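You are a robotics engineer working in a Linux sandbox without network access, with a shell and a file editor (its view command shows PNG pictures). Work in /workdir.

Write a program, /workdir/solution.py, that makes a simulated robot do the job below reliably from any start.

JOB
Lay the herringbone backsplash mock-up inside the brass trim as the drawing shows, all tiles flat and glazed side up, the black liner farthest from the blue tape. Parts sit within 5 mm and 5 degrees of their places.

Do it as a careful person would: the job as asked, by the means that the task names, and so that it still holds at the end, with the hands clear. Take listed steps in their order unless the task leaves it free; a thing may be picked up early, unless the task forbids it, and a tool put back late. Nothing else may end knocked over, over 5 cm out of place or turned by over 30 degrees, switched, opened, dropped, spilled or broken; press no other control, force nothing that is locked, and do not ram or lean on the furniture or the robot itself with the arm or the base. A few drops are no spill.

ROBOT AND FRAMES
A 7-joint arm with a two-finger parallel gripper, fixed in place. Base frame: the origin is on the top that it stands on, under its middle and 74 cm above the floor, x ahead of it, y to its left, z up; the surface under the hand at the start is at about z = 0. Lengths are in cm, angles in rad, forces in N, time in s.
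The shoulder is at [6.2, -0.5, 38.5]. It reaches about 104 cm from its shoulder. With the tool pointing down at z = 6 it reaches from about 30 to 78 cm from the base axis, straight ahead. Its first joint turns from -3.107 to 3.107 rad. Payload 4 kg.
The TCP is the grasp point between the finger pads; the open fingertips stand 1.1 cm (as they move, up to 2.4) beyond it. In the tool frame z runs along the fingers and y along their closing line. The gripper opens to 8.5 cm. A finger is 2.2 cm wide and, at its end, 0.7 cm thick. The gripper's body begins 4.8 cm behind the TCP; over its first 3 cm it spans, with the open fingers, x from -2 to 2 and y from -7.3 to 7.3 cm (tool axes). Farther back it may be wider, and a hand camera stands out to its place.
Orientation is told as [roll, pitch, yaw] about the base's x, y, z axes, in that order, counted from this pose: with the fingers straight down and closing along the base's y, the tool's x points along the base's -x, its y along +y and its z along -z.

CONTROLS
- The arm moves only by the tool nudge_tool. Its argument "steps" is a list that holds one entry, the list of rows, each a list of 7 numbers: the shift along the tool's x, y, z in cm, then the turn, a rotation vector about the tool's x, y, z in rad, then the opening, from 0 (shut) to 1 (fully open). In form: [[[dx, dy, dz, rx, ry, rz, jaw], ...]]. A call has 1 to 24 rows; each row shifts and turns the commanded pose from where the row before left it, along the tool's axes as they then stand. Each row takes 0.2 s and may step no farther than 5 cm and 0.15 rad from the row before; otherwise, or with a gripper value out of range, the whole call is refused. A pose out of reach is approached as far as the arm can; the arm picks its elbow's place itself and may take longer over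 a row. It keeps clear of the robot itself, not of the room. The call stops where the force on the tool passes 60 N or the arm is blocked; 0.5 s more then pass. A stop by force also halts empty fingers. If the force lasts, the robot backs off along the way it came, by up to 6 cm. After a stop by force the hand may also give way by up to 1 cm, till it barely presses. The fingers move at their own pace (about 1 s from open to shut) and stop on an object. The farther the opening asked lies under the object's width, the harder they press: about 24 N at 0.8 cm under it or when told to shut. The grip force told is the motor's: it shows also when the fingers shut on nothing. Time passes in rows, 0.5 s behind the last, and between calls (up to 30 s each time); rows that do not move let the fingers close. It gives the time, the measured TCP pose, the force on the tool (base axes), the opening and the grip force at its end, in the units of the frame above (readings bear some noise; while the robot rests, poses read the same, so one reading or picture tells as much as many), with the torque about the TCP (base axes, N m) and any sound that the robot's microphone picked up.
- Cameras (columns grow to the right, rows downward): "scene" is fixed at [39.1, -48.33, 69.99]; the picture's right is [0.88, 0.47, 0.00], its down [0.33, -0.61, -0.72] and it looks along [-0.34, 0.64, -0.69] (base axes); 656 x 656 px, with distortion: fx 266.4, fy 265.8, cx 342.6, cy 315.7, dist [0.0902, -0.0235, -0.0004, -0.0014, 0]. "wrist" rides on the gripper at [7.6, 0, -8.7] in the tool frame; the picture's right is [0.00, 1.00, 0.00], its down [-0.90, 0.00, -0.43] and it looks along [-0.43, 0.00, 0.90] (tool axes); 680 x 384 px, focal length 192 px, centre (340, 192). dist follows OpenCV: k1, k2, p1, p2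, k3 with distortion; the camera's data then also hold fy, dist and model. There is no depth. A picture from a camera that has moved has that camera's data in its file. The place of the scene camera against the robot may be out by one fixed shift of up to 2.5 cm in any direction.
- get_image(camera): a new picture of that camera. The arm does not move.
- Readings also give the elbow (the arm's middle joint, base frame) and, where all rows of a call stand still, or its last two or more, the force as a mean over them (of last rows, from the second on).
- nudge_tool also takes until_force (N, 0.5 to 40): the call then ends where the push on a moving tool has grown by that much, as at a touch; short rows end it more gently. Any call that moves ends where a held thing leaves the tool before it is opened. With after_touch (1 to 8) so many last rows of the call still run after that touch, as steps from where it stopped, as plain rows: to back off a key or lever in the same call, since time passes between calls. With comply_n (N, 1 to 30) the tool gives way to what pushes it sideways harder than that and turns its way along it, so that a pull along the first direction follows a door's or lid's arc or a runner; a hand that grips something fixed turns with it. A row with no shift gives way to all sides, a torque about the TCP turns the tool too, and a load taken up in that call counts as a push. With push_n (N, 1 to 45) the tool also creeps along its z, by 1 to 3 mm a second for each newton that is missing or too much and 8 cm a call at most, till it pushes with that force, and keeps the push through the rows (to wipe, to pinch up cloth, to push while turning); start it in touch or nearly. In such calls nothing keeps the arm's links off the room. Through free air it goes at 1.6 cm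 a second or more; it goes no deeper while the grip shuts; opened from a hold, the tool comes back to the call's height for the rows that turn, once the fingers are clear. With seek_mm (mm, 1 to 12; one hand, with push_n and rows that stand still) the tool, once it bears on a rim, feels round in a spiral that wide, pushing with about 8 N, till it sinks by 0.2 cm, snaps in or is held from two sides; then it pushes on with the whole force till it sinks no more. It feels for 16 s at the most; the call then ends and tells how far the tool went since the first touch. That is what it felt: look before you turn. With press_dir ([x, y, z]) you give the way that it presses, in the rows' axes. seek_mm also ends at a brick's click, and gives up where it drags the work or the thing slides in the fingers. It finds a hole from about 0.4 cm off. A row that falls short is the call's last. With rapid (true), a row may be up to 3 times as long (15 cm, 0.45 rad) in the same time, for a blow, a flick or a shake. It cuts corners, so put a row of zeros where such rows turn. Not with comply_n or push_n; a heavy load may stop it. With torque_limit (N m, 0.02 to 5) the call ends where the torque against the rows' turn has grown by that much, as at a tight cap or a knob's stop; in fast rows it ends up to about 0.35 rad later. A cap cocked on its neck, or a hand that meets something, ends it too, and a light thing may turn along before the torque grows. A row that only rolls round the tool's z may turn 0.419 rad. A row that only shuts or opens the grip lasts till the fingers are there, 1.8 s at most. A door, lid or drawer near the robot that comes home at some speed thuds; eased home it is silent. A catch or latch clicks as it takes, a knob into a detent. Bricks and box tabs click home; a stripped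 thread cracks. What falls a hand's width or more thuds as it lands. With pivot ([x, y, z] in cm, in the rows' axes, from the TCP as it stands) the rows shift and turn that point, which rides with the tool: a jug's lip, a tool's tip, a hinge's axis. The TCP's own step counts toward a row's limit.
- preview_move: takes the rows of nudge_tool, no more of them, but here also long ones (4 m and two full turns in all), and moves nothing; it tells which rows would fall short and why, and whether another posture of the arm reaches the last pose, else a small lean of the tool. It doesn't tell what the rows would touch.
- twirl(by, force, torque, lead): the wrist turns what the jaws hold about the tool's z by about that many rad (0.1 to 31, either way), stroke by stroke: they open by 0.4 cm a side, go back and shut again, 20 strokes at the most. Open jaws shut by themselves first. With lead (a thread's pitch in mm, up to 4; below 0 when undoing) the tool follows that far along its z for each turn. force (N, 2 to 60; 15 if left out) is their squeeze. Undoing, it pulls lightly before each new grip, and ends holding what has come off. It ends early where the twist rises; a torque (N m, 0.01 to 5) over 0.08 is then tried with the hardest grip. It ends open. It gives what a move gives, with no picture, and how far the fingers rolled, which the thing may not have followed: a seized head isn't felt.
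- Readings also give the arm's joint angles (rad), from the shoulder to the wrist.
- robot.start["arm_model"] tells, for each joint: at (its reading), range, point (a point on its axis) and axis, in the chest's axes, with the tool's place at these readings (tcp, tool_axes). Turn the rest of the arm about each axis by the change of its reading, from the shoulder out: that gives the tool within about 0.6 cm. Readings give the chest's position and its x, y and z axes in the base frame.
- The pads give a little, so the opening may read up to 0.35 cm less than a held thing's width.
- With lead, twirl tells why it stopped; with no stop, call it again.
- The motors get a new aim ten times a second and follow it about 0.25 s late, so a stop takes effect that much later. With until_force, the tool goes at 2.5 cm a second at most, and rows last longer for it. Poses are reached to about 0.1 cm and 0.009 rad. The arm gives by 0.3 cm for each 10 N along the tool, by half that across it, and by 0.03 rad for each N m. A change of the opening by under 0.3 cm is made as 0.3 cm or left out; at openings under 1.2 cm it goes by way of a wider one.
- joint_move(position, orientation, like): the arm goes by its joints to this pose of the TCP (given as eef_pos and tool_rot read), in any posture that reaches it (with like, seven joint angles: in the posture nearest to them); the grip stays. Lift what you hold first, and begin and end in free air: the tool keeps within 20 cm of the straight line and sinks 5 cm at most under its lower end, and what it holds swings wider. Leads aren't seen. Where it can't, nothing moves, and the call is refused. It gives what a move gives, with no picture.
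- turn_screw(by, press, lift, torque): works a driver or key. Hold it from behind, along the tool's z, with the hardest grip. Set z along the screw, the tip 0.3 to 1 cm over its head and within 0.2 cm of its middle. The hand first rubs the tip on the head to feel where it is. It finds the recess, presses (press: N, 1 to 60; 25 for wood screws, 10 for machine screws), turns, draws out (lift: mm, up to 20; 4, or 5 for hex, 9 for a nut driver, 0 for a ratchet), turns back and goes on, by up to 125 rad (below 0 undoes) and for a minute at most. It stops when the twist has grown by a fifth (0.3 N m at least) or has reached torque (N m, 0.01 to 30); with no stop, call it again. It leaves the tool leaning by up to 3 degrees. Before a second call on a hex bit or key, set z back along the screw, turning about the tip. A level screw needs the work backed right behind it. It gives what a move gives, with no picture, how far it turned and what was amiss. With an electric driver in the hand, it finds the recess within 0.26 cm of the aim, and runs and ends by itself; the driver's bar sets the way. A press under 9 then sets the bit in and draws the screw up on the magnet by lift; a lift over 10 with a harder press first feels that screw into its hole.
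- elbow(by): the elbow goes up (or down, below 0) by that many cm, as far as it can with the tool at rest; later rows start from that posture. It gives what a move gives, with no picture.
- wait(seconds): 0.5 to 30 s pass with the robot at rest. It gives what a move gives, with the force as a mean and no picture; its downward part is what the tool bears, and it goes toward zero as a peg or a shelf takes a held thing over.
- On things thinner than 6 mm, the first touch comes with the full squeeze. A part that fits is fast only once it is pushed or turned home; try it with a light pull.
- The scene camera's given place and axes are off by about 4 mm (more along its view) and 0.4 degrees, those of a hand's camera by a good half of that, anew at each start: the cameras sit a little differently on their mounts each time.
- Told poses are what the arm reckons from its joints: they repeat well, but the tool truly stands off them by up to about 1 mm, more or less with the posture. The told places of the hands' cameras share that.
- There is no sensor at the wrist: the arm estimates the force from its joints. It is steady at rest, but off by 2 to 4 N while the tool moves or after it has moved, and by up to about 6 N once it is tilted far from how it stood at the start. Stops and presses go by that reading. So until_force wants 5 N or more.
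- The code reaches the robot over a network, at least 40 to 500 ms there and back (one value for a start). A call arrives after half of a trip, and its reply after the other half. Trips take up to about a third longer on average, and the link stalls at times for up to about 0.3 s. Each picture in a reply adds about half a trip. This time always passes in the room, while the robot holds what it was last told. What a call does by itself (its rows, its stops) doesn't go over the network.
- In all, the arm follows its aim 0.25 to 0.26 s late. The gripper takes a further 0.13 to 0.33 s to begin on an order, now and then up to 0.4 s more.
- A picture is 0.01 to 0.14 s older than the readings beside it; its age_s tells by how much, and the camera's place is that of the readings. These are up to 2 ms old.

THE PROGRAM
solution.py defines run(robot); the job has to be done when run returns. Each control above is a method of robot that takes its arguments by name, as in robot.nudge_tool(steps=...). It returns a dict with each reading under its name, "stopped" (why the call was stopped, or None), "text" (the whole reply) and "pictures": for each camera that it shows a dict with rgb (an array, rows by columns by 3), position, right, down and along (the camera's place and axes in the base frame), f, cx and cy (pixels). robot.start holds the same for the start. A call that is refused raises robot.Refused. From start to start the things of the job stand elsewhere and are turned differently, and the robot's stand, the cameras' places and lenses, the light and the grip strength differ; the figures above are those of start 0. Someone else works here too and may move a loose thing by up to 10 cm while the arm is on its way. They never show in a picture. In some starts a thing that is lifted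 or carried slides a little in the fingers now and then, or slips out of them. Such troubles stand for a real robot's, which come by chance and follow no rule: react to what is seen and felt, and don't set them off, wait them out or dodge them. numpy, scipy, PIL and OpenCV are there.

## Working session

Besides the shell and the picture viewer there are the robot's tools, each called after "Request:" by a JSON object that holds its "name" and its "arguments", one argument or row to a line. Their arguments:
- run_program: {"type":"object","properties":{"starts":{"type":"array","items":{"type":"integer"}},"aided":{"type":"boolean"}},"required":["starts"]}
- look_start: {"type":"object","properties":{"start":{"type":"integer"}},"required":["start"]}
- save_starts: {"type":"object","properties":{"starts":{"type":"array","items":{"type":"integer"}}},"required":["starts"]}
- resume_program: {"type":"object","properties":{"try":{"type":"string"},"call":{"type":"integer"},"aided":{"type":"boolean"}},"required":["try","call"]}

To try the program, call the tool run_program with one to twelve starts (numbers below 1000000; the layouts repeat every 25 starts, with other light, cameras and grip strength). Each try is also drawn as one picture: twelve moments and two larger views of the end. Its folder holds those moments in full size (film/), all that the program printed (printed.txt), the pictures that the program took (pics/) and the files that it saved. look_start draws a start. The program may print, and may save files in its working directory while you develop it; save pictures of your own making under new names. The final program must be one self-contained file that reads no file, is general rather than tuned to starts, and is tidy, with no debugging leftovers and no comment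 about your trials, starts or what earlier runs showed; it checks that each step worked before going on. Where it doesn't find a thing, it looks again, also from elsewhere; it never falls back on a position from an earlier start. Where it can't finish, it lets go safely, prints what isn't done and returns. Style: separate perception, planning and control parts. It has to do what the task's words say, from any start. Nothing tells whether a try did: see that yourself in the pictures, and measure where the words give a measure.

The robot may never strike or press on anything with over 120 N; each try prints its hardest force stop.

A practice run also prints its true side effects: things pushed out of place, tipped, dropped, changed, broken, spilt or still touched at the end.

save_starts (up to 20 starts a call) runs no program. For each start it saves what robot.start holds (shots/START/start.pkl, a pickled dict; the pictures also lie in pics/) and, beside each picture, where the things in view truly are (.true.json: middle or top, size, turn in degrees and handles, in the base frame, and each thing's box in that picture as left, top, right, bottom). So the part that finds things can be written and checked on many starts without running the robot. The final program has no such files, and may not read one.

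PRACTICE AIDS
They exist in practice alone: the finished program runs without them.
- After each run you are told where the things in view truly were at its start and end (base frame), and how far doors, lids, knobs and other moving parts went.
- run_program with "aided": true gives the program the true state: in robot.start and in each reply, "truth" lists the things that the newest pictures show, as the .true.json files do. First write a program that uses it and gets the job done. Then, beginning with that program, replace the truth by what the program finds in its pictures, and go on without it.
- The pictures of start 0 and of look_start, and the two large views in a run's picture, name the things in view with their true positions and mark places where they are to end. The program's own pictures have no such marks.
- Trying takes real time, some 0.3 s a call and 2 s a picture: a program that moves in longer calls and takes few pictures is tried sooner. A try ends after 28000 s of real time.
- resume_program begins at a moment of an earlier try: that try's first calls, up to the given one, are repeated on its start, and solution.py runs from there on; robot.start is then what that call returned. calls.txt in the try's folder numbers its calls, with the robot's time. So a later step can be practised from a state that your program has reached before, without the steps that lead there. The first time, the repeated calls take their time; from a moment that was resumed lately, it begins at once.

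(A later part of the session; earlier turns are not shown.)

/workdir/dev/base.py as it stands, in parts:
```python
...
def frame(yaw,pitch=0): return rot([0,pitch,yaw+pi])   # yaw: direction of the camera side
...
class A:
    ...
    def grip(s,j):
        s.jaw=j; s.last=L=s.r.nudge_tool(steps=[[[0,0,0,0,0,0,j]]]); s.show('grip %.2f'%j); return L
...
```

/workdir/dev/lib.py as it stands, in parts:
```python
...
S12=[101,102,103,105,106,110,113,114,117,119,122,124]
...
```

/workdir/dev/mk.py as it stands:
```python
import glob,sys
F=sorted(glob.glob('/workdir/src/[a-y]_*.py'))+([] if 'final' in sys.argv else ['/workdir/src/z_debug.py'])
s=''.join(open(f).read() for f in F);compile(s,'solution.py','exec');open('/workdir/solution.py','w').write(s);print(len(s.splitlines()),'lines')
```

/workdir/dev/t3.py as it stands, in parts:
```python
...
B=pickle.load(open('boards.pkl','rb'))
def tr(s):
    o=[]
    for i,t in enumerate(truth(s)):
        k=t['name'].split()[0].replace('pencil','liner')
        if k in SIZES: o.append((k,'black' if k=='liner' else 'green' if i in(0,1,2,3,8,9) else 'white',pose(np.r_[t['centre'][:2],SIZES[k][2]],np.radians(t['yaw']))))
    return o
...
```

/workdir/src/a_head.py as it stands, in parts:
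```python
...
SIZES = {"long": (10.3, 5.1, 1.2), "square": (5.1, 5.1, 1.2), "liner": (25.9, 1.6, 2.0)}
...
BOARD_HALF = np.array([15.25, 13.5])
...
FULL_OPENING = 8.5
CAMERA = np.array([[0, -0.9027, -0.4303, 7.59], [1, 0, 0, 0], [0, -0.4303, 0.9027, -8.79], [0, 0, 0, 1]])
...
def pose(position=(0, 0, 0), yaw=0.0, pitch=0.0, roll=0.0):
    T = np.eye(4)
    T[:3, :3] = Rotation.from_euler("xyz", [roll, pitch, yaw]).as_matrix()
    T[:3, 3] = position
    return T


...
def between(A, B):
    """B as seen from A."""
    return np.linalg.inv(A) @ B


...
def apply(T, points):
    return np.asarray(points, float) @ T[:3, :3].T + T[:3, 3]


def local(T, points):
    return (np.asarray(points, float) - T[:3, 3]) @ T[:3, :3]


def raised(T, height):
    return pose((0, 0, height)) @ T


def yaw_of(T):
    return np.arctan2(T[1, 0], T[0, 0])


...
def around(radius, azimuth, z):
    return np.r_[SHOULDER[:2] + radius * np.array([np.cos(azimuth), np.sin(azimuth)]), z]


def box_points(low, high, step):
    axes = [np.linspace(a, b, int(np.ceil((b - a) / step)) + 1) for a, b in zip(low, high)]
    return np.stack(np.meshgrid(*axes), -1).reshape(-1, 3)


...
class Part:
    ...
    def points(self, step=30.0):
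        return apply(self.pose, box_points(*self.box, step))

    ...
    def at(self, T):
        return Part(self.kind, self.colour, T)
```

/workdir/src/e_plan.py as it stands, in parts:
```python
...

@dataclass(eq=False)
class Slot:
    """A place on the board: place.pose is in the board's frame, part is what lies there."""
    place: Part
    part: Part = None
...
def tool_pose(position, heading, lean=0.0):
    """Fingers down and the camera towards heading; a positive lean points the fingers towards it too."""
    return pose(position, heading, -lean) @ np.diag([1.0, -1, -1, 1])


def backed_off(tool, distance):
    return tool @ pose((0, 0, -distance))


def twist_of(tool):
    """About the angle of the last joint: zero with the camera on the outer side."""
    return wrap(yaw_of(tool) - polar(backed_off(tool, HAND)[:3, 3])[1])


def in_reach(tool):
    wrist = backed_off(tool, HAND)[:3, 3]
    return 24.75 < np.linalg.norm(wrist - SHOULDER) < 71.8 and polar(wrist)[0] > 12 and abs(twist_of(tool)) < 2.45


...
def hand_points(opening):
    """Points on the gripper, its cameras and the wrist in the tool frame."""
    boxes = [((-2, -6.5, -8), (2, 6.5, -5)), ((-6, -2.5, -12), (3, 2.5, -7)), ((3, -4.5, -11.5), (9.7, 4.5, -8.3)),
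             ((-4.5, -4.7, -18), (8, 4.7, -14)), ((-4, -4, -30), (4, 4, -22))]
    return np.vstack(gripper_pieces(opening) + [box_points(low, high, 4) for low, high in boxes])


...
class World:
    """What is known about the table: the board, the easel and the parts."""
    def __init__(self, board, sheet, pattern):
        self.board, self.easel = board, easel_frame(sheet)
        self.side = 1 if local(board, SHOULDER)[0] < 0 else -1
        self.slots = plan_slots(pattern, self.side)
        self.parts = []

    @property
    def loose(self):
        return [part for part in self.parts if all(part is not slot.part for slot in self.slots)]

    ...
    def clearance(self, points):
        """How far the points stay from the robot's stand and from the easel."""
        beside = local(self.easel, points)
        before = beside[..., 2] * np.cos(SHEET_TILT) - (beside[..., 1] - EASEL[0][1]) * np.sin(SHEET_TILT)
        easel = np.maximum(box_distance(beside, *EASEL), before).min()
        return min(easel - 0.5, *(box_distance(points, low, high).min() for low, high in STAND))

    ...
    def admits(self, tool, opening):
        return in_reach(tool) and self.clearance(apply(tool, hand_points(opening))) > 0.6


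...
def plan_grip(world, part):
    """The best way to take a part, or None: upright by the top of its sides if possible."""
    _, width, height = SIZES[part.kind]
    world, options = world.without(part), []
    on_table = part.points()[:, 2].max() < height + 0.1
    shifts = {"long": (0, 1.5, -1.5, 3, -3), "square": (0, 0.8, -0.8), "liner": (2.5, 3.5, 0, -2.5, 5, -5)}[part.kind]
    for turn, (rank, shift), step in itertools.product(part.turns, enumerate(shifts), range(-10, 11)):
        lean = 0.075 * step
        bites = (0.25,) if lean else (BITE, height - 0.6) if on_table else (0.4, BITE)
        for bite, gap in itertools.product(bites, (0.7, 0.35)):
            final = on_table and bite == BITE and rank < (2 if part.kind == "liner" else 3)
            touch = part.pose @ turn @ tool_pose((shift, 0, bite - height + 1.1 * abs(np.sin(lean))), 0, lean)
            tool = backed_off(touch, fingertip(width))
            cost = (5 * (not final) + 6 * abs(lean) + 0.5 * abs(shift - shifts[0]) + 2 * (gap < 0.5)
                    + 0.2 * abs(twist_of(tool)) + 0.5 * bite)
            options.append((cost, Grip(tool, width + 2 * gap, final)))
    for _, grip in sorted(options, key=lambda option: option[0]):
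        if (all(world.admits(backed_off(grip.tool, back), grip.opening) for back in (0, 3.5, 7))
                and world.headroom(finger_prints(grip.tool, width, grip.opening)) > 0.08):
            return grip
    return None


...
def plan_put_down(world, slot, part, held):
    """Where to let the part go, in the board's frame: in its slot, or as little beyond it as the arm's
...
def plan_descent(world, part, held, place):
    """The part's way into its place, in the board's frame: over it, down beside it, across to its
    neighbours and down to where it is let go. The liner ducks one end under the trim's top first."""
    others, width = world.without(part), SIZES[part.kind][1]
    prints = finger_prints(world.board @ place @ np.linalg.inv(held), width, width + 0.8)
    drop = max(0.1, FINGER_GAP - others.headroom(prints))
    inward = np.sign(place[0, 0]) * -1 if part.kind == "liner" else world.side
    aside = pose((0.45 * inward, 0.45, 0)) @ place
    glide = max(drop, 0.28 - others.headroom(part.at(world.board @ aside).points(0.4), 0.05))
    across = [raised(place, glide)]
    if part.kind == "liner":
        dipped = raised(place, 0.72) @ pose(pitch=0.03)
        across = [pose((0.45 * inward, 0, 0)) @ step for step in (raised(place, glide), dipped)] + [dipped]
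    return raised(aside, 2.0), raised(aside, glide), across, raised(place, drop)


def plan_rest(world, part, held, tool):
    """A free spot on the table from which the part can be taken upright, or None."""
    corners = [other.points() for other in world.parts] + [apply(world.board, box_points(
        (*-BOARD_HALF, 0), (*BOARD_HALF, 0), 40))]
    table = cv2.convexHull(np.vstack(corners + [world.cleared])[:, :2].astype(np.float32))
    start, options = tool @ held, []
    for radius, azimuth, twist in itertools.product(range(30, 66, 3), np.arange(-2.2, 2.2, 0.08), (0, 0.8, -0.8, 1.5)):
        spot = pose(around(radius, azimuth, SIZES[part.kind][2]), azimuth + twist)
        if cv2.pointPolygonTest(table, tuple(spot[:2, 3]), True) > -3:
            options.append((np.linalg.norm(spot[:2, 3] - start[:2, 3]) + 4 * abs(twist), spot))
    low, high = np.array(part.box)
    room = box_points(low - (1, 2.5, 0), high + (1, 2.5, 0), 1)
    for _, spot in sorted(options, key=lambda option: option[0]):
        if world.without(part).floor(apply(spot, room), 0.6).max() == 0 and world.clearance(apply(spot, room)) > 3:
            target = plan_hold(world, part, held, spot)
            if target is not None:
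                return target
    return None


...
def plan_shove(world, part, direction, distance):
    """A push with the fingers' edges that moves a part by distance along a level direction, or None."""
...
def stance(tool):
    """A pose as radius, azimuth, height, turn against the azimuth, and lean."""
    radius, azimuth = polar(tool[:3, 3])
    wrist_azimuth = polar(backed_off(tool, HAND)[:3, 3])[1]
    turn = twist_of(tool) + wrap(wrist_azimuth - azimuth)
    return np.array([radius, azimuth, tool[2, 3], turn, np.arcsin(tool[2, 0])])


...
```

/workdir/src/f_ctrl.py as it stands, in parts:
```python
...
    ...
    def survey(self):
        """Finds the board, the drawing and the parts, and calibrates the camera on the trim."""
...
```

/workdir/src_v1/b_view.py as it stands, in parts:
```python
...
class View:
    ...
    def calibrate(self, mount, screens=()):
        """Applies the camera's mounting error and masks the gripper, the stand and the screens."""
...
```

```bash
    opening = float(np.clip(2 * half[1 - axis] - 2.2, 0, 6))
    face = part.pose[:3, 3] - direction * half[axis]
    run_up = 0.6 + np.max((face - corners) @ direction)
    rear = corners[np.argsort(corners @ direction)[:4], 2]
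    bottom, top = np.sort(rear)[1:3]

    def pusher(travel, lowest):
        ahead = 1.1 * np.cos(tilt) + max(-np.tan(tilt), 0) * (top - lowest)
        tip = np.r_[(face + direction * (travel - ahead))[:2], lowest + 1.1 * abs(np.sin(tilt))]
        heading = np.arctan2(facing * direction[1], facing * direction[0])
        return backed_off(tool_pose(tip, heading, facing * tilt), fingertip(opening))

    first = 1 if direction[:2] @ (face - SHOULDER)[:2] > 0 else -1
    for tilt, facing in itertools.product(sorted(np.linspace(-0.6, 0.5, 23), key=abs), (first, -first)):
        prints = [finger_prints(pusher(travel, 0), opening, opening) for travel in np.linspace(-run_up, distance, 12)]
        lowest = max(-world.headroom(np.vstack(prints)), bottom) + 0.2
        start, end = pusher(-run_up, lowest), pusher(distance, lowest)
        if lowest + 2.2 * max(np.sin(tilt), 0) < top - 0.2 and all(
                world.admits(tool, opening) for tool in (start, end, raised(start, 4), backed_off(end, 6))):
            return Shove(start, end, opening)
    return None


def plan_freeing(world, part):
    """A shove after which a part that cannot be gripped now can be, and where it leaves the part; or None."""
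    others = world.without(part)
    for distance, turn in itertools.product((2, 4, 7, 10), range(4)):
        heading = yaw_of(part.pose) + turn * np.pi / 2
        direction = np.array([np.cos(heading), np.sin(heading), 0])
        way = [part.at(pose(direction * travel) @ part.pose) for travel in np.arange(1, distance + 1)]
        if all(others.headroom(step.points(1), -0.15) > -0.2 for step in way) and plan_grip(others, way[-1]):
            shove = plan_shove(world, part, direction, distance)
            if shove:
                return shove, way[-1].pose
    return None


def plan_views(world, part, tool):
    """Two poses near tool that show the whole part ahead of the fingers from well apart."""
    centre, options = part.pose[:3, 3], []
    azimuth, corners = polar(centre)[1], part.points()
    for twist, ahead, beside in itertools.product(np.arange(-2.0, 2.1, 0.5), (1, 5, 8), (0, 7, -7, 12, -12)):
        view = tool_pose((*centre[:2], 11.5), azimuth + twist) @ pose((-ahead, beside, 0))
        x, y, _ = local(view, corners).T
        if x.min() > -4 and x.max() < 12.5 and np.abs(y).max() < 21 and world.admits(view, FULL_OPENING):
            options.append((0.3 * abs(beside) + 3 * abs(twist_of(view) - twist_of(tool)), view))
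    views = [view for _, view in sorted(options, key=lambda option: option[0])]
    eyes = [(view @ CAMERA)[:3, 3] for view in views]
    apart = [min(np.linalg.norm(eye - eyes[0]), 12) for eye in eyes]
    return [views[0], views[int(np.argmax(apart))]] if views else []


def stance(tool):
    """A pose as radius, azimuth, height, turn against the azimuth, and lean."""
    radius, azimuth = polar(tool[:3, 3])
    wrist_azimuth = polar(backed_off(tool, HAND)[:3, 3])[1]
    turn = twist_of(tool) + wrap(wrist_azimuth - azimuth)
    return np.array([radius, azimuth, tool[2, 3], turn, np.arcsin(tool[2, 0])])


def arc(here, there):
    """Poses about 3 cm apart after one stance up to another."""
    count = int(np.linalg.norm((there - here) * (1, (here[0] + there[0]) / 2, 1, 25, 30)) / 3) + 1
    return [tool_pose(around(*s[:3]), s[1] + s[3], s[4]) for s in np.linspace(here, there, count + 1)[1:]]


def plan_route(world, start, goal, height, opening, load):
    """Legs from start to goal, each a list of poses: up to height, in short arcs round the stand, and
    down. load holds the points of a held part in the tool frame."""
    points = np.vstack([hand_points(opening), load])
    a, b = stance(start), stance(goal)
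    needed = min(1.5, *(world.clearance(apply(tool, points)) - 0.2 for tool in (start, goal)))
    options = []
    for rise, radius in itertools.product((0, 4, 10, 26), (None, 33, 40, 28, 50)):
        over_a, over_b = (np.r_[end[:2], max(end[2], height + rise), end[3:]] for end in (a, b))
        corners = [over_a] + [np.r_[radius, end[1], height + rise, end[3], 0] for end in (a, b) if radius] + [over_b]
        stops = [a, over_a]
        for here, there in zip(corners, corners[1:]):
            stops += list(np.linspace(here, there, int(np.max(np.abs(there - here) / (16, 1, 16, 5, 0.4))) + 2)[1:])
        legs = [arc(here, there) for here, there in zip(stops, stops[1:] + [b])]
        margin = min(world.clearance(apply(tool, points)) - needed - 5 * (not in_reach(tool))
                     for leg in legs for tool in leg)
        options.append((margin, legs[:-1] + [[goal]]))
        if margin >= 0:
            break
    return max(options, key=lambda option: option[0])[1]
EOF
cat > src/f_ctrl.py <<'EOF'


# ----------------------------------------------------------------------------- control

SURVEY_HEIGHT = 38.0
TRAVEL_HEIGHT = 9.5
FIRST_STATIONS = [(33, 1.05, 0), (45, 1.05, 0.35), (45, 0, 0.35), (33, 0, 0), (33, -1.05, 0), (45, -1.05, 0.35)]
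OTHER_STATIONS = [(36, 1.7, 0.1), (58, 1.3, 0), (58, 0.55, 0.1), (58, -0.5, 0.1), (56, -1.2, 0), (36, -1.8, 0.1)]


class Unfinished(Exception):
    """The job cannot go on."""


class Setback(Exception):
    """A step did not work and is worth another try after a fresh look."""


class Arm:
    """Moves the tool to poses in the base frame. Keeps track of the pose last commanded (aim),
    of the part in the fingers (load) and of that part's pose in the tool frame (held)."""

    def __init__(self, robot):
        self.robot, self.reading = robot, robot.start
        self.aim = self.measured
        self.jaw = min(1.0, self.opening / FULL_OPENING)
        self.load = self.held = None

    @property
    def measured(self):
        return pose(self.reading["eef_pos"], *self.reading["tool_rot"][::-1]) @ np.diag([-1.0, 1, -1, 1])

    @property
    def opening(self):
        return self.reading["opening"]

    def grips(self, part):
        return abs(self.opening - SIZES[part.kind][1] + 0.1) < 0.35

    def holding_at(self, target):
        """The tool's pose that puts the load at target."""
        return target @ np.linalg.inv(self.held)

    def arrived(self, goal):
        """Takes in the reading after a move and tells whether the tool got to goal."""
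        there = not self.reading["stopped"] and is_near(goal, self.measured, 0.5, 0.04)
        self.aim = goal if there else self.measured
        if self.load:
            self.load.pose = self.aim @ self.held
            if not self.grips(self.load):
                raise Setback("a part slipped out of the fingers")
        return there

    def follow(self, poses, step=4.0, opening=None, **options):
        """Goes through the poses in straight lines; returns whether the last one was reached."""
        if opening is not None:
            self.jaw = min(1.0, opening / FULL_OPENING)
        path = [self.aim]
        for goal in poses:
            start, change = path[-1], vector_of(between(path[-1], goal))
            count = int(max(np.linalg.norm(change[:3]) / step, np.linalg.norm(change[3:]) / 0.14)) + 1
            path += [start @ motion(change * (index + 1) / count) for index in range(count)]
        for first in range(0, len(path) - 1, 24):
            stretch = path[first:first + 25]
            rows = [[*map(float, vector_of(between(a, b))), float(self.jaw)] for a, b in zip(stretch, stretch[1:])]
            self.reading = self.robot.nudge_tool(steps=[rows], **options)
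            if not self.arrived(stretch[-1]):
                return False
        return True

    def set_opening(self, opening):
        self.follow([self.aim], opening=opening)

    def swing(self, goal):
        """Goes to a pose in free air by the joints, which keeps the elbow up and the wrist untwisted."""
        angles = Rotation.from_matrix(goal[:3, :3] @ np.diag([-1.0, 1, -1])).as_euler("xyz")
        try:
            self.reading = self.robot.joint_move(position=goal[:3, 3].tolist(), orientation=angles.tolist(),
                                                 like=[float(angle) for angle in upright_posture(goal)])
        except self.robot.Refused:
            return False
        return self.arrived(goal)

    def travel(self, world, goal, opening=None):
        """Goes to goal over everything that lies on the table."""
        height, load = TRAVEL_HEIGHT, np.zeros((0, 3))
        if self.load:
            load = self.load.at(self.held).points(3)
            tops = [part.points()[:, 2].max() for part in world.without(self.load).parts]
            height = max(tops + [world.board[2, 3] + TRIM_HEIGHT]) + 2.2 + load[:, 2].max()
        up, *arcs, down = plan_route(world, self.aim, goal, height, max(opening or 0, self.opening), load)
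        self.follow(up, opening=opening)
        for leg in arcs:
            if not (is_near(self.aim, leg[-1], 0.1, 0.01) or self.swing(leg[-1]) or self.follow(leg)):
                raise Setback("the arm did not get through")
        if not (is_near(self.aim, goal, 0.02, 0.002) or self.follow(down)):
            raise Setback("the arm did not get there")

    def picture(self):
        return self.robot.get_image(camera="wrist")["pictures"]["wrist"]


class Scout:
    """Takes the wrist camera round and keeps the world up to date."""

    def __init__(self, arm):
        self.arm = arm
        self.mount, self.screens = np.eye(4), []
        self.world = self.grey = None

    def look(self):
        view = View(self.arm.picture(), self.arm.opening, self.mount, self.screens)
        if not is_near(self.arm.aim, view.tool, 0.13, 0.011):
            self.arm.aim = view.tool
        return view

    def look_from(self, tool):
        self.arm.travel(self.world, tool, FULL_OPENING)
        return self.look()

    def look_from_above(self, stations):
        """Views from high up, at stations given as radius, azimuth and lean."""
        arm = self.arm
        if polar(arm.aim[:3, 3])[1] < 0:
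            stations = stations[::-1]
        tools = [tool_pose(around(radius, azimuth, SURVEY_HEIGHT), azimuth, lean) for radius, azimuth, lean in stations]
        if self.world:
            return [self.look_from(tool) for tool in tools]
        arm.follow([raised(arm.aim, max(SURVEY_HEIGHT + 1 - arm.aim[2, 3], 0))], opening=FULL_OPENING)
        return [self.look() for tool in tools if arm.swing(tool)]

    def look_at_board(self):
        """Close views of the board from both ends."""
        radius, azimuth = polar(self.world.board[:3, 3])
        return [self.look_from(tool_pose(around(max(radius, 28), azimuth, 17), azimuth + turn)) for turn in (1.5, -1.5)]

    def survey(self):
        """Finds the board, the drawing and the parts, and calibrates the camera on the trim."""
        views = self.look_from_above(FIRST_STATIONS)
        board = find_board(views)
        if board is None:
            views += self.look_from_above(OTHER_STATIONS)
            board = find_board(views)
        if board is None:
            raise Unfinished("the board was not found")
        board, self.mount, _ = calibrate(views, board)
        sheet, pattern = self.read_drawing(board, views)
        self.screens = [easel_points(sheet)]
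        self.world = world = World(board, sheet, pattern)
        views += self.look_at_board()
        world.board, self.mount, support = calibrate(views, board)
        if support < 0.6:
            raise Unfinished("the trim could not be measured")
        for view in views:
            view.calibrate(self.mount, self.screens)
        self.grey = board_grey(views, world.board)
        self.take_stock(views)
        world.cleared = np.vstack([part.points() for part in world.parts] + [world.board[None, :3, 3]])
        return world

    def read_drawing(self, board, views):
        """Looks beyond the board from where a person would stand, then further round."""
        for turn, (y, lean) in itertools.product((0, 0.6, -0.6, 1.3, -1.3), ((2, 0.7), (8, 0.6), (15, 0.5))):
            spot = apply(board @ pose(yaw=turn), (0, y, SURVEY_HEIGHT))
            tool = tool_pose(spot, yaw_of(board) + np.pi / 2 + turn, lean)
            if in_reach(tool) and self.arm.swing(tool):
                views.append(self.look())
                found = find_drawing(views[-1])
                if found:
                    return found
        raise Unfinished("the drawing could not be read")

    def on_table(self, part):
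        return self.world.off_board(part.pose[:3, 3]) > 0 and self.world.clearance(part.pose[None, :3, 3]) > 0

    def take_stock(self, views):
        """Lists the parts that are still to be laid, looking again from elsewhere if some are missing."""
        world = self.world
        for again in (False, True):
            views = views + (self.look_from_above(OTHER_STATIONS) if again else [])
            open_slots = [slot for slot in world.slots if not slot.part]
            world.parts = [slot.part for slot in world.slots if slot.part]
            for part in find_parts(views, (20, 0), 80, self.grey, self.on_table):
                slot = next((slot for slot in open_slots if slot.takes(part)), None)
                if slot:
                    open_slots.remove(slot)
                    world.parts.append(part)
            if not open_slots:
                return

    def refresh(self, view, centre, half):
        """Updates the loose parts round centre; returns those that were seen."""
        found, seen = find_parts([view], centre, half, self.grey, self.on_table), []
        for reach in (2.5, 16):
            for new in list(found):
                known = [(np.linalg.norm(part.pose[:2, 3] - new.pose[:2, 3]), part) for part in self.world.loose
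                         if part.kind == new.kind and part not in seen and (reach < 5 or part.colour == new.colour)]
                distance, part = min(known, key=lambda option: option[0], default=(np.inf, None))
                if distance < reach:
                    part.pose = new.pose
                    seen.append(part)
                    found.remove(new)
        return seen

    def locate(self, part):
        """Looks for a loose part close up, then from higher up."""
        for height in (0, 14):
            for tool in plan_views(self.world, part, self.arm.aim)[:1]:
                if part in self.refresh(self.look_from(raised(tool, height)), part.pose[:2, 3], 22 + height):
                    return
        raise Setback("a part is not where it was")

    def confirm(self, part):
        """Looks at a part that is about to be gripped; corrects its pose or reports that it has gone."""
        view = self.look()
        seen, support = fit_part([view], part, (0.4, 0.3, 0, 0, 0, 0.04), (8, 4, 2))
        if support < 0.45:
            raise Setback("a part has moved")
        part.pose = seen
        return view

    def check_load(self):
        """Looks at the held part, in case it has slid in the fingers; returns the board's pose in that view."""
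        arm, view = self.arm, self.look()
        part = arm.load.at(view.tool @ arm.held)
        seen, support = fit_part([view], part, (0.4, 0.02, 0.2, 0.005, 0.08, 0.004), (8, 4, 2))
        if is_near(part.pose, seen, 0.3, 0.045):
            seen, support = fit_part([view], part, (0.1, 0.02, 0.03, 0, 0, 0.002), (3, 2))
        arm.held, arm.load.pose = between(view.tool, seen), seen
        self.support = support
        return register(view, self.world.board, self.world.parts)

    def measure(self, part):
        """Looks at a part on the board from two sides and corrects its pose; returns how sure that is."""
        world, views = self.world, []
        for tool in plan_views(world, part, self.arm.aim):
            view = self.look_from(tool)
            view.camera = world.board @ between(register(view, world.board, world.parts), view.camera)
            views.append(view)
        part.pose, support = fit_part(views, part, (0.4, 0.4, 0.15, 0.04, 0.03, 0.04), (6, 3, 2))
        return support


class Tiler:
    """Does the job step by step and checks each step by sight or touch."""

    def __init__(self, robot):
        self.arm = Arm(robot)
        self.scout = Scout(self.arm)
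        self.world = None

    def feel_board(self):
        """Touches the board with closed fingers to learn its height."""
        arm, board = self.arm, self.world.board
        radius, azimuth = polar(board[:3, 3])
        touch = tool_pose(around(max(radius, 27), azimuth, board[2, 3] + fingertip(0)), azimuth)
        arm.travel(self.world, raised(touch, 0.5), 0)
        if not arm.follow([raised(touch, -0.6)], step=0.08, until_force=6):
            felt = self.scout.look().tool[2, 3] - fingertip(0)
            board[2, 3] = np.clip(felt, BOARD_TOP - 0.15, BOARD_TOP + 0.15)

    def shove(self, shove):
        arm = self.arm
        arm.travel(self.world, raised(shove.start, 2.5), shove.opening)
        if not arm.follow([shove.start], until_force=9):
            raise Setback("the fingers met something")
        way = shove.end[:3, 3] - shove.start[:3, 3]
        arm.follow([shove.end], step=0.5, until_force=16)
        away = pose(-0.4 * way / np.linalg.norm(way)) @ arm.aim
        arm.follow([away, away, backed_off(away, 6)])

    def approach(self, part):
        """Brings the open fingers over a part, pushing it free first if need be; returns the grip."""
        arm, scout, world = self.arm, self.scout, self.world
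        for _ in range(6):
            grip = plan_grip(world, part)
            if grip is None:
                scout.locate(part)
                freeing = None if plan_grip(world, part) else plan_freeing(world, part)
                if freeing:
                    self.shove(freeing[0])
                    part.pose = freeing[1]
                continue
            arm.travel(world, backed_off(grip.tool, 7), grip.opening)
            if part not in scout.refresh(scout.look(), part.pose[:2, 3], 22):
                scout.locate(part)
                continue
            better = plan_grip(world, part)
            if better and is_near(grip.tool, better.tool, 3, 0.3):
                return better
        raise Setback("a part cannot be gripped")

    def pick(self, part):
        """Takes a part; returns whether it can be laid from this grip."""
        arm, scout = self.arm, self.scout
        grip = self.approach(part)
        on_part = between(part.pose, grip.tool)
        arm.follow([backed_off(grip.tool, 6), backed_off(grip.tool, 2)], opening=grip.opening)
        scout.confirm(part)
        if not arm.follow([part.pose @ on_part], until_force=9):
            raise Setback("the fingers met something")
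        scout.confirm(part)
        arm.set_opening(max(SIZES[part.kind][1] - 1.5, 0))
        if not arm.grips(part):
            raise Setback("the grip missed")
        tool = scout.confirm(part).tool
        part.pose = max((part.pose @ turn for turn in part.turns), key=lambda T: T[:3, 0] @ tool[:3, 0])
        arm.load, arm.held = part, between(tool, part.pose)
        return grip.final

    def let_go(self):
        arm = self.arm
        width = arm.opening + 0.8
        arm.load = arm.held = None
        arm.set_opening(width)
        arm.follow([backed_off(arm.aim, 2), backed_off(arm.aim, 6)])

    def set_aside(self):
        """Puts the held part down on a free spot of the table."""
        arm, part = self.arm, self.arm.load
        target = plan_rest(self.world, part, arm.held, arm.aim)
        if target is None:
            raise Unfinished("there is no room to set a part down")
        arm.travel(self.world, arm.holding_at(raised(target, 2)))
        self.scout.check_load()
        arm.follow([arm.holding_at(raised(target, 0.05))], until_force=8)
        self.let_go()
        part.pose = target

    def lay(self, slot):
        """Brings the held part to its slot, or as near to it as the arm reaches."""
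        arm, world, part = self.arm, self.world, self.arm.load
        place = plan_put_down(world, slot, part, arm.held)
        if place is None:
            raise Setback("the slot is out of reach with this grip")
        arm.travel(world, arm.holding_at(world.board @ plan_descent(world, part, arm.held, place)[0]))
        board = self.scout.check_load()
        over, beside, across, down = plan_descent(world, part, arm.held, place)
        if not arm.follow([arm.holding_at(board @ step) for step in (over, beside)], step=0.5, until_force=10):
            raise Setback("something is in the way on the board")
        board = self.scout.check_load()
        arm.follow([arm.holding_at(board @ step) for step in across for _ in range(2)], step=0.3, until_force=15)
        arm.follow([arm.holding_at(board @ down)], step=0.2, until_force=10)
        self.let_go()
        slot.part, part.pose = part, world.board @ place

    def settle(self, slot):
        """Measures the part in a slot and pushes it home till it lies right."""
        world, part = self.world, slot.part
        for _ in range(5):
            if self.scout.measure(part) < 0.4:
                raise Setback("a part is not where it was laid")
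            shift = slot.place.pose[:2, 3] - local(world.board, part.pose[:3, 3])[:2]
            axis = int(np.argmax(np.abs(shift)))
            if abs(shift[axis]) < 0.25:
                return
            shove = plan_shove(world, part, np.sign(shift[axis]) * world.board[:3, axis], abs(shift[axis]))
            if shove is None:
                raise Setback("a part cannot be pushed home")
            self.shove(shove)
            part.pose = pose(shift[axis] * world.board[:3, axis]) @ part.pose
        raise Setback("a part does not go home")

    def choose(self, slot):
        """The loose part that is easiest to bring to a slot."""
        def effort(part):
            grip = plan_grip(self.world, part)
            return grip is None, not (grip and grip.final), np.linalg.norm(part.pose[:2, 3] - self.world.board[:2, 3])

        parts = [part for part in self.world.loose if slot.takes(part)]
        if not parts:
            raise Setback("a part is missing")
        return min(parts, key=effort)

    def fill(self, slot):
        for _ in range(8):
            try:
                if self.pick(self.choose(slot)):
                    self.lay(slot)
                    self.settle(slot)
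                    return
                self.set_aside()
            except Setback as setback:
                if "moved" not in str(setback):
                    raise Unfinished(str(setback))

    def run(self):
        self.world = self.scout.survey()
        self.feel_board()
        for slot in self.world.slots:
            self.fill(slot)
        self.scout.look_at_board()


def run(robot):
    tiler = Tiler(robot)
    try:
        tiler.run()
    except (Unfinished, Setback) as trouble:
        print("Not done:", trouble)
        arm = tiler.arm
        arm.load = None
        tiler.scout.look()
        arm.follow([raised(arm.aim, 8)], opening=8.5)
        tiler.scout.look()
        arm.follow([raised(arm.aim, 4) @ pose((-5, 6, 0))], opening=8.5)
        tiler.scout.look()
EOF
python3 - <<'EOF'
s=open('/workdir/src/a_head.py').read()
s=s.replace('''def apply(T, points):''','''def is_near(A, B, distance, angle):
    change = vector_of(between(A, B))
    return np.linalg.norm(change[:3]) < distance and np.linalg.norm(change[3:]) < angle


def apply(T, points):''')
open('/workdir/src/a_head.py','w').write(s)
s=open('/workdir/src/z_debug.py').read()
s=s.replace("if isinstance(x, (View, Tiler, World, Arm)): return type(x).__name__[0]","if isinstance(x, (View, Tiler, World, Arm, Scout)): return ''\n    if isinstance(x, Shove): return 'shove%s%s o%.1f' % (_f(x.start), _f(x.end), x.opening)")
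a=s.index("    for n in vars(Tiler).copy():"); b=s.index("    _trace(G, 'calibrate'")
s=s[:a]+'''    for C in (Tiler, Scout):
        for n in vars(C).copy():
            if n[0] != '_' and callable(getattr(C, n)) and n not in _QUIET: _trace(C, n, _AFTER.get(n), n not in ('take_stock', 'refresh', 'read_drawing', 'look_from_above'))
    _trace(G, 'fit_part', lambda r, v, p, *a: a and note('   fit', between(p.pose, r[0]), r[1]))
'''+s[b:]
s=s.replace("    _trace(G, 'plan_shove', lambda r, *a: note('=shove', r))\n","")
s=s.replace("Tiler.look","Scout.look").replace("held=s.held, load=s.load and s.load.kind","held=s.arm.held, load=s.arm.load and s.arm.load.kind")
s=s[:s.index("_QUIET = ")]+'''_QUIET = ('look', 'on_table', 'run', 'look_from', 'choose')
_AFTER = dict(take_stock=lambda r, s, *a: [note('=part', p) for p in s.world.parts],
              refresh=lambda r, s, *a: note('=seen', len(r)), approach=lambda r, s, p: note('=approach', p, r),
              pick=lambda r, s, *a: note('=held', s.arm.held), check_load=lambda r, s: note('=held', s.arm.held, 'on board', between(r, s.arm.load.pose)),
              measure=lambda r, s, p: note('=measured', between(s.world.board, p.pose), r), feel_board=lambda r, s: note('=board z', s.world.board[2, 3]))
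'''
s=s.replace("'j3 %.2f j5 %.2f j6 %.2f j7 %.2f' % (j[2], j[4], j[5], j[6])","'j %.1f %.1f %.1f %.1f' % (j[2], j[4], j[5], j[6])")
open('/workdir/src/z_debug.py','w').write(s)
EOF
python3 dev/mk.py; cat dev/t8.py dev/t3.py; python3 -c "
import json;print(json.dumps(json.load(open('/workdir/shots/0/pics/000_scene.true.json')))[:900])"
```

```text
1358 lines
from t3 import *
for s in S12:
    V=survey(s);b,M=B[s];[v.calibrate(M) for v in V]
    D=[d for d in map(find_drawing,V) if d]
    if not D: continue
    sheet,pat=D[0];side=1 if local(b,SHOULDER)[0]<0 else -1
    W=World(b,sheet,plan_slots(pat,side));W.parts=[Part(*x) for x in tr(s)];o=[];t=time.time()
    for p in W.parts:
        g=plan_grip(W,p)
        if g is None: o.append('%s(%.0f,%.0f):NONE'%(p.kind[:2],*p.pose[:2,3]))
        elif not g.final:
            r=plan_rest(W,p,between(g.tool,p.pose),g.tool)
            o.append('%s(%.0f,%.0f):lean%.2f->%s'%(p.kind[:2],*p.pose[:2,3],stance(g.tool)[4],r if r is None else r[:2,3].round().tolist()))
    L=[]
    for sl in W.slots:
        p=Part(sl.place.kind,sl.place.colour,b@sl.place.pose);held=between(tool_pose((2.5*(p.kind=='liner'),0,2.87),0),pose((0,0,SIZES[p.kind][2])))
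        for lane in (0,*np.arange(2,16,.5)):
            T=plan_hold(W,p,held,b@pose((0,lane,0))@sl.place.pose)
            if T is not None: break
        if lane:
            sh=plan_shove(W,p.at(T),-b[:3,1],lane);L.append('%.1f/%s'%(lane,sh and round(stance(sh[1])[4],2)))
        W.parts.append(p)
    print(s,round(time.time()-t,1),o,L)
from lib import *
B=pickle.load(open('boards.pkl','rb'))
def tr(s):
    o=[]
    for i,t in enumerate(truth(s)):
        k=t['name'].split()[0].replace('pencil','liner')
        if k in SIZES: o.append((k,'black' if k=='liner' else 'green' if i in(0,1,2,3,8,9) else 'white',pose(np.r_[t['centre'][:2],SIZES[k][2]],np.radians(t['yaw']))))
    return o
if __name__=='__main__':
  for s in S12:
    V=survey(s);[v.calibrate(B[s][1]) for v in V];t=time.time()
    F=find_rectangles(V,(20,0),80,1.2,{'long':(10.3,5.1),'square':(5.1,5.1),'liner':(26.2,2.0)});T0=tr(s)
    good=[];bad=[];used=set()
    for a,k,T in F[:150]:
        m=[i for i,(kk,c,U) in enumerate(T0) if kk==k and np.linalg.norm(U[:2,3]-T[:2,3])<1.5 and i not in used]
        if m: used.add(m[0]);good.append('%s%s%.2f'%(k[:2],T0[m[0]][1][0],a))
        elif len(bad)<5: bad.append('%s%.2f(%.0f,%.0f)'%(k[:2],a,*T[:2,3]))
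    print(s,round(time.time()-t,1),len(good),good[-4:],bad)
{"time_s": 0.0, "things": [{"name": "long tile", "centre": [13.5, 39.8, 0.6], "size": [10.3, 5.1, 1.2], "yaw": 23.0, "tilt": 0, "foot_top_z": [0.0, 1.2], "box": [376, 284, 401, 294]}, {"name": "long tile", "centre": [26.3, 53.5, 0.6], "size": [10.3, 5.1, 1.2], "yaw": -2.0, "tilt": 0, "foot_top_z": [0.0, 1.2], "box": [415, 273, 442, 288]}, {"name": "long tile", "centre": [35.5, 46.0, 0.6], "size": [10.3, 5.1, 1.2], "yaw": 3.0, "tilt": 0, "foot_top_z": [0.0, 1.2], "box": [432, 289, 460, 305]}, {"name": "long tile", "centre": [52.5, 47.5, 0.6], "size": [10.3, 5.1, 1.2], "yaw": -92.0, "tilt": 0, "foot_top_z": [0.0, 1.2], "box": [484, 297, 502, 319]}, {"name": "long tile", "centre": [17.4, -0.2, 0.6], "size": [10.3, 5.1, 1.2], "yaw": 5.0, "tilt": 0, "foot_top_z": [0.0, 1.2], "box": [337, 350, 373, 373]}, {"name": "long tile", "centre": [25.7, -11.9, 0.6], "size": [10.3, 5.1, 1.2], "yaw": -24.
```

```bash
cd /workdir && python3 - <<'EOF'
s=open('src/e_plan.py').read()
s=s.replace('''    inward = np.sign(place[0, 0]) * -1 if part.kind == "liner" else world.side
''','''    inward = world.side
    if part.kind == "liner":
        inward, place = -np.sign(place[0, 0]), place @ pose((0.07, 0, 0))
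''')
s=s.replace('''        self.parts = []

    @property
    def loose''','''        self.parts = []
        self.on_top = apply(board, box_points((*-BOARD_HALF, 0), (*BOARD_HALF, 0), 40))   # points known to be over the table

    @property
    def loose''')
s=s.replace('''    corners = [other.points() for other in world.parts] + [apply(world.board, box_points(
        (*-BOARD_HALF, 0), (*BOARD_HALF, 0), 40))]
    table = cv2.convexHull(np.vstack(corners + [world.cleared])[:, :2].astype(np.float32))
''','''    table = cv2.convexHull(world.on_top[:, :2].astype(np.float32))
''')
open('src/e_plan.py','w').write(s)
s=open('src/f_ctrl.py').read()
s=s.replace("world.cleared = np.vstack([part.points() for part in world.parts] + [world.board[None, :3, 3]])","world.on_top = np.vstack([world.on_top] + [part.points() for part in world.parts])")
open('src/f_ctrl.py','w').write(s)
EOF
cat > dev/t10.py <<'EOF'
# offline planner test incl. routes and views
from t3 import *
for s in S12:
    V=survey(s);b,M=B[s];[v.calibrate(M) for v in V]
    D=[d for d in map(find_drawing,V) if d]
    if not D: continue
    sheet,pat=D[0];W=World(b,sheet,pat);W.parts=[Part(*x) for x in tr(s)];o=[];t=time.time()
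    W.on_top=np.vstack([W.on_top]+[p.points() for p in W.parts])
    def margin(a,g,op,load=np.zeros((0,3)),h=9.5):
        legs=plan_route(W,a,g,h,op,load);P=np.vstack([hand_points(op),load])
        return round(min(W.clearance(apply(T,P))-5*(not in_reach(T)) for l in legs for T in l),1),len(legs)
    for p in W.parts:
        g=plan_grip(W,p)
        if g is None: o.append('%s(%.0f,%.0f):NONE %s'%(p.kind[:2],*p.pose[:2,3],plan_freeing(W,p) is not None))
        elif not g.final:
            held=between(g.tool,p.pose);r=plan_rest(W,p,held,g.tool)
            o.append('%s(%.0f,%.0f):lean%.2f->%s %s'%(p.kind[:2],*p.pose[:2,3],stance(g.tool)[4],r if r is None else r[:2,3].round().tolist(),margin(g.tool,raised(r,2)@np.linalg.inv(held),5.1,p.at(held).points(3))))
    L=[]
    for sl in W.slots:
        p=Part(sl.place.kind,sl.place.colour,b@sl.place.pose);held=between(tool_pose((2.5*(p.kind=='liner'),0,2.87+.3*(p.kind=='liner')),0),pose((0,0,SIZES[p.kind][2])))
        pl=plan_put_down(W,sl,p,held);lane=pl[1,3]-sl.place.pose[1,3]
        if lane>.1:
            sh=plan_shove(W,p.at(b@pl),-b[:3,1],lane);L.append('%.1f/%s'%(lane,sh and round(stance(sh.end)[4],2)))
        vs=plan_views(W,p,b@pl@np.linalg.inv(held))
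        if len(vs)<2 or np.linalg.norm((vs[0]@CAMERA-vs[1]@CAMERA)[:3,3])<10: L.append('VIEWS %s %d'%(p.kind,len(vs)))
        W.parts.append(p)
    print(s,round(time.time()-t,1),o,L)
EOF
cd dev && python3 t10.py
```

```text
101 1.3 ['lo(20,-4):lean-0.30->[38.0, -7.0] (np.float64(-2.3), 4)', 'lo(25,-12):lean-0.07->[28.0, -21.0] (np.float64(2.2), 3)', 'lo(44,2):lean0.00->[45.0, -2.0] (np.float64(5.1), 3)', 'sq(22,71):lean0.07->[22.0, 61.0] (np.float64(27.5), 3)'] ['5.5/-0.05', 'VIEWS liner 2']
103 2.0 ['lo(35,73):NONE True', 'lo(21,-2):lean-0.30->[32.0, -15.0] (np.float64(-2.4), 3)', 'lo(13,-22):lean-0.07->[26.0, -22.0] (np.float64(-1.5), 3)'] ['5.5/-0.05', 'VIEWS liner 2']
105 1.1 ['lo(-6,-21):lean-0.07->[1.0, -36.0] (np.float64(-2.3), 3)'] ['5.5/-0.05', '5.5/-0.05', '2.0/-0.0', '2.0/-0.0', '2.0/-0.0']
106 1.1 ['lo(10,-19):lean-0.22->[11.0, -30.0] (np.float64(0.9), 3)', 'sq(68,40):lean0.07->[61.0, 31.0] (np.float64(39.4), 3)'] ['5.0/-0.05', '2.0/-0.0', 'VIEWS liner 2']
113 1.2 ['lo(77,26):lean0.53->[65.0, 22.0] (np.float64(15.7), 3)', 'lo(15,-18):lean-0.15->[6.0, -30.0] (np.float64(-4.3), 3)'] ['5.0/-0.05', '2.0/-0.0', 'VIEWS liner 2']
114 2.0 ['lo(22,70):lean0.15->[22.0, 61.0] (np.float64(21.4), 3)', 'lo(18,-16):lean-0.23->[28.0, -21.0] (np.float64(0.9), 3)', 'sq(5,-15):lean-0.38->[9.0, -30.0] (np.float64(-0.9), 3)', 'sq(21,-8):lean-0.22->[29.0, -19.0] (np.float64(-1.5), 3)', 'li(30,32):lean0.00->[18.0, 46.0] (np.float64(4.6), 3)'] ['12.0/-0.25', '4.5/-0.0', '8.0/-0.05', 'VIEWS long 2', '7.5/-0.1', '2.0/-0.0', 'VIEWS liner 2']
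117 0.9 [] ['10.5/-0.2', 'VIEWS long 2', '9.0/-0.15', '3.0/-0.0', '4.5/-0.05', '3.5/-0.0', '2.0/-0.0']
119 1.5 ['lo(17,-19):lean-0.07->[1.0, -33.0] (np.float64(2.9), 3)', 'sq(79,21):lean0.22->[41.0, 24.0] (np.float64(21.0), 5)'] ['5.0/-0.05', '2.0/-0.0', 'VIEWS liner 2']
122 0.9 [] ['6.5/-0.1', 'VIEWS long 2', '7.5/-0.15', '2.5/-0.0', '4.5/-0.0', '5.5/-0.05', 'VIEWS liner 2']
124 1.4 ['lo(16,-10):lean-0.38->[9.0, -36.0] (np.float64(-6.0), 4)'] ['7.5/-0.15', '4.5/-0.0', '5.5/-0.05']
```

```bash
cd /workdir && python3 - <<'EOF'
s=open('src/e_plan.py').read()
a=s.index('def plan_views');b=s.index('def stance')
s=s[:a]+'''def plan_views(world, part, tool):
    """Two poses near tool that show the whole part ahead of the fingers from well apart."""
    corners, options = part.points(), []
    for eighth, ahead, beside in itertools.product(range(8), (1, 4, 7, 10), (0, 3.5, -3.5, 7, -7, 12, -12, 16, -16)):
        view = tool_pose((*part.pose[:2, 3], 11.5), yaw_of(part.pose) + eighth * np.pi / 4) @ pose((-ahead, beside, 0))
        x, y, _ = local(view, corners).T
        if x.min() > -4.5 and x.max() < 12.7 and np.abs(y).max() < 21 and in_reach(view):
            options.append((0.3 * abs(beside) + 3 * abs(twist_of(view) - twist_of(tool)), view))
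    views = [view for _, view in sorted(options, key=lambda option: option[0]) if world.admits(view, FULL_OPENING)]
    eyes = [(view @ CAMERA)[:3, 3] for view in views]
    apart = [min(np.linalg.norm(eye - eyes[0]), 12) for eye in eyes]
    return [views[0], views[int(np.argmax(apart))]] if views else []


'''+s[b:]
a=s.index('def plan_route')
s=s[:a]+'''def plan_route(world, start, goal, height, opening, load):
    """Legs from start to goal, each a list of poses: up to height, in short arcs round the stand, and
    down. load holds the points of a held part in the tool frame."""
    points = np.vstack([hand_points(opening), load])
    needed = min(1.5, *(world.clearance(apply(tool, points)) - 0.2 for tool in (start, goal)))

    def margin(tools):
        return min(0, *(world.clearance(apply(tool, points)) - needed - 0.5 * (not in_reach(tool)) for tool in tools))

    def lift(end, level):
        """The stances just over an end and at the level, drawn away from the stand if that is needed."""
        rise = max(level - end[2], 0)
        clear = end + (0, 0, min(rise, 2.2), 0, 0)
        tops = [end + (out, 0, rise, 0, 0) for out in (0, 2, 5, 9, -2)]
        return clear, max(tops, key=lambda top: margin(arc(clear, top)))

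    options = []
    for rise in (0, 4, 10, 26):
        (clear_a, top_a), (clear_b, top_b) = (lift(stance(tool), height + rise) for tool in (start, goal))
        for radius in (None, 33, 40, 28, 50):
            corners = [top_a] + [np.r_[radius, top[1], height + rise, top[3], 0] for top in (top_a, top_b) if radius] + [top_b]
            legs = [[tool_at(clear_a), tool_at(top_a)]]
            for here, there in zip(corners, corners[1:]):
                stops = np.linspace(here, there, int(np.max(np.abs(there - here) / (16, 1, 16, 5, 0.4))) + 2)
                legs += [arc(a, b) for a, b in zip(stops, stops[1:])]
            legs.append([tool_at(clear_b), goal])
            options.append((margin(sum(legs, [])), legs))
            if options[-1][0] == 0:
                return legs
    return max(options, key=lambda option: option[0])[1]
'''
s=s.replace('''def arc(here, there):''','''def tool_at(values):
    """The pose for a stance."""
    return tool_pose(around(*values[:3]), values[1] + values[3], values[4])


def arc(here, there):''').replace("return [tool_pose(around(*s[:3]), s[1] + s[3], s[4]) for s in np.linspace(here, there, count + 1)[1:]]","return [tool_at(values) for values in np.linspace(here, there, count + 1)[1:]]")
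open('src/e_plan.py','w').write(s)
EOF
cd dev && sed -i 's/-5\*(not in_reach(T)) for l in legs for T in l),1)/-50*(not in_reach(T)) for l in legs for T in l).item(),1)/' t10.py && python3 t10.py && python3 mk.py
```

```text
101 1.7 ['lo(20,-4):lean-0.30->[38.0, -7.0] (-47.3, 4)', 'lo(25,-12):lean-0.07->[28.0, -21.0] (-42.8, 3)', 'lo(44,2):lean0.00->[45.0, -2.0] (5.1, 3)', 'sq(22,71):lean0.07->[22.0, 61.0] (27.5, 3)'] ['5.5/-0.05']
103 2.1 ['lo(35,73):NONE True', 'lo(21,-2):lean-0.30->[32.0, -15.0] (-47.4, 3)', 'lo(13,-22):lean-0.07->[26.0, -22.0] (-45.8, 3)'] ['5.5/-0.05']
105 1.4 ['lo(-6,-21):lean-0.07->[1.0, -36.0] (1.5, 3)'] ['5.5/-0.05', '5.5/-0.05', '2.0/-0.0', '2.0/-0.0', '2.0/-0.0']
106 1.4 ['lo(10,-19):lean-0.22->[11.0, -30.0] (2.7, 3)', 'sq(68,40):lean0.07->[61.0, 31.0] (39.4, 3)'] ['5.0/-0.05', '2.0/-0.0']
113 1.5 ['lo(77,26):lean0.53->[65.0, 22.0] (15.7, 3)', 'lo(15,-18):lean-0.15->[6.0, -30.0] (-47.3, 3)'] ['5.0/-0.05', '2.0/-0.0']
114 2.1 ['lo(22,70):lean0.15->[22.0, 61.0] (21.4, 3)', 'lo(18,-16):lean-0.23->[28.0, -21.0] (2.9, 3)', 'sq(5,-15):lean-0.38->[9.0, -30.0] (0.7, 3)', 'sq(21,-8):lean-0.22->[29.0, -19.0] (-46.6, 3)', 'li(30,32):lean0.00->[18.0, 46.0] (4.3, 3)'] ['12.0/-0.25', '4.5/-0.0', '8.0/-0.05', '7.5/-0.1', '2.0/-0.0']
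117 1.3 [] ['10.5/-0.2', '9.0/-0.15', '3.0/-0.0', '4.5/-0.05', '3.5/-0.0', '2.0/-0.0']
119 2.0 ['lo(17,-19):lean-0.07->[1.0, -33.0] (2.9, 3)', 'sq(79,21):lean0.22->[41.0, 24.0] (21.0, 5)'] ['5.0/-0.05', '2.0/-0.0']
122 1.3 [] ['6.5/-0.1', '7.5/-0.15', '2.5/-0.0', '4.5/-0.0', '5.5/-0.05']
124 1.9 ['lo(16,-10):lean-0.38->[9.0, -36.0] (-50.6, 4)'] ['7.5/-0.15', '4.5/-0.0', '5.5/-0.05']
1373 lines
```

```bash
cd /workdir && python3 - <<'EOF'
s=open('src/e_plan.py').read()
s=s.replace('''        if (all(world.admits(backed_off(grip.tool, back), grip.opening) for back in (0, 3.5, 7))
''','''        way = [backed_off(grip.tool, back) for back in (0, 3.5, 7)] + [raised(grip.tool, LIFT_OFF)]
        if (all(world.admits(tool, grip.opening) for tool in way)
''').replace("min(rise, 2.2)","min(rise, LIFT_OFF)").replace('''

@dataclass(eq=False)
class Slot''','''LIFT_OFF = 2.2        # how far the hand rises straight up before it goes sideways


@dataclass(eq=False)
class Slot''').replace("let go\n\nLIFT","let go\nLIFT")
open('src/e_plan.py','w').write(s)
EOF
cd dev && python3 t10.py | cut -c1-260 && python3 mk.py; sed -n 1,14p ../src/e_plan.py
```

```text
101 1.7 ['lo(20,-4):lean-0.30->[38.0, -7.0] (-47.3, 4)', 'lo(25,-12):lean-0.07->[28.0, -21.0] (-42.8, 3)', 'lo(44,2):lean0.00->[45.0, -2.0] (5.1, 3)', 'sq(22,71):lean0.07->[22.0, 61.0] (27.5, 3)'] ['5.5/-0.05']
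103 2.4 ['lo(35,73):NONE True', 'lo(21,-2):lean-0.30->[32.0, -15.0] (-47.4, 3)', 'lo(13,-22):lean-0.07->[26.0, -22.0] (-45.8, 3)'] ['5.5/-0.05']
105 1.5 ['lo(-6,-21):lean-0.07->[1.0, -36.0] (1.5, 3)'] ['5.5/-0.05', '5.5/-0.05', '2.0/-0.0', '2.0/-0.0', '2.0/-0.0']
106 1.5 ['lo(10,-19):lean-0.22->[11.0, -30.0] (2.7, 3)', 'sq(68,40):lean0.07->[61.0, 31.0] (39.4, 3)'] ['5.0/-0.05', '2.0/-0.0']
113 1.6 ['lo(77,26):lean0.53->[65.0, 22.0] (15.7, 3)', 'lo(15,-18):lean-0.22->[6.0, -30.0] (2.4, 3)'] ['5.0/-0.05', '2.0/-0.0']
114 2.1 ['lo(22,70):lean0.15->[22.0, 61.0] (21.4, 3)', 'lo(18,-16):lean-0.23->[28.0, -21.0] (2.9, 3)', 'sq(5,-15):lean-0.45->[9.0, -30.0] (1.1, 3)', 'sq(21,-8):lean-0.30->[29.0, -19.0] (3.2, 3)', 'li(30,32):lean0.00->[18.0, 46.0] (4.3, 3)'] ['12.0/-0.25', '4.5
117 1.3 [] ['10.5/-0.2', '9.0/-0.15', '3.0/-0.0', '4.5/-0.05', '3.5/-0.0', '2.0/-0.0']
119 2.0 ['lo(17,-19):lean-0.07->[1.0, -33.0] (2.9, 3)', 'sq(79,21):lean0.22->[41.0, 24.0] (21.0, 5)'] ['5.0/-0.05', '2.0/-0.0']
122 1.3 [] ['6.5/-0.1', '7.5/-0.15', '2.5/-0.0', '4.5/-0.0', '5.5/-0.05']
124 1.7 ['lo(16,-10):lean-0.45->[9.0, -36.0] (-0.7, 4)'] ['7.5/-0.15', '4.5/-0.0', '5.5/-0.05']
1375 lines


# ----------------------------------------------------------------------------- planning

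PITCH = 5.15          # tiles are laid a little closer than drawn, which leaves room for the last ones
MARGIN = 0.1          # between the trim and the first row or column
BITE = 0.8            # height of the fingertips over the bottom of a part that is to be laid
FINGER_GAP = 0.07     # between the fingertips and what lies under them as a part is let go
LIFT_OFF = 2.2        # how far the hand rises straight up before it goes sideways


@dataclass(eq=False)
class Slot:
    """A place on the board: place.pose is in the board's frame, part is what lies there."""
```

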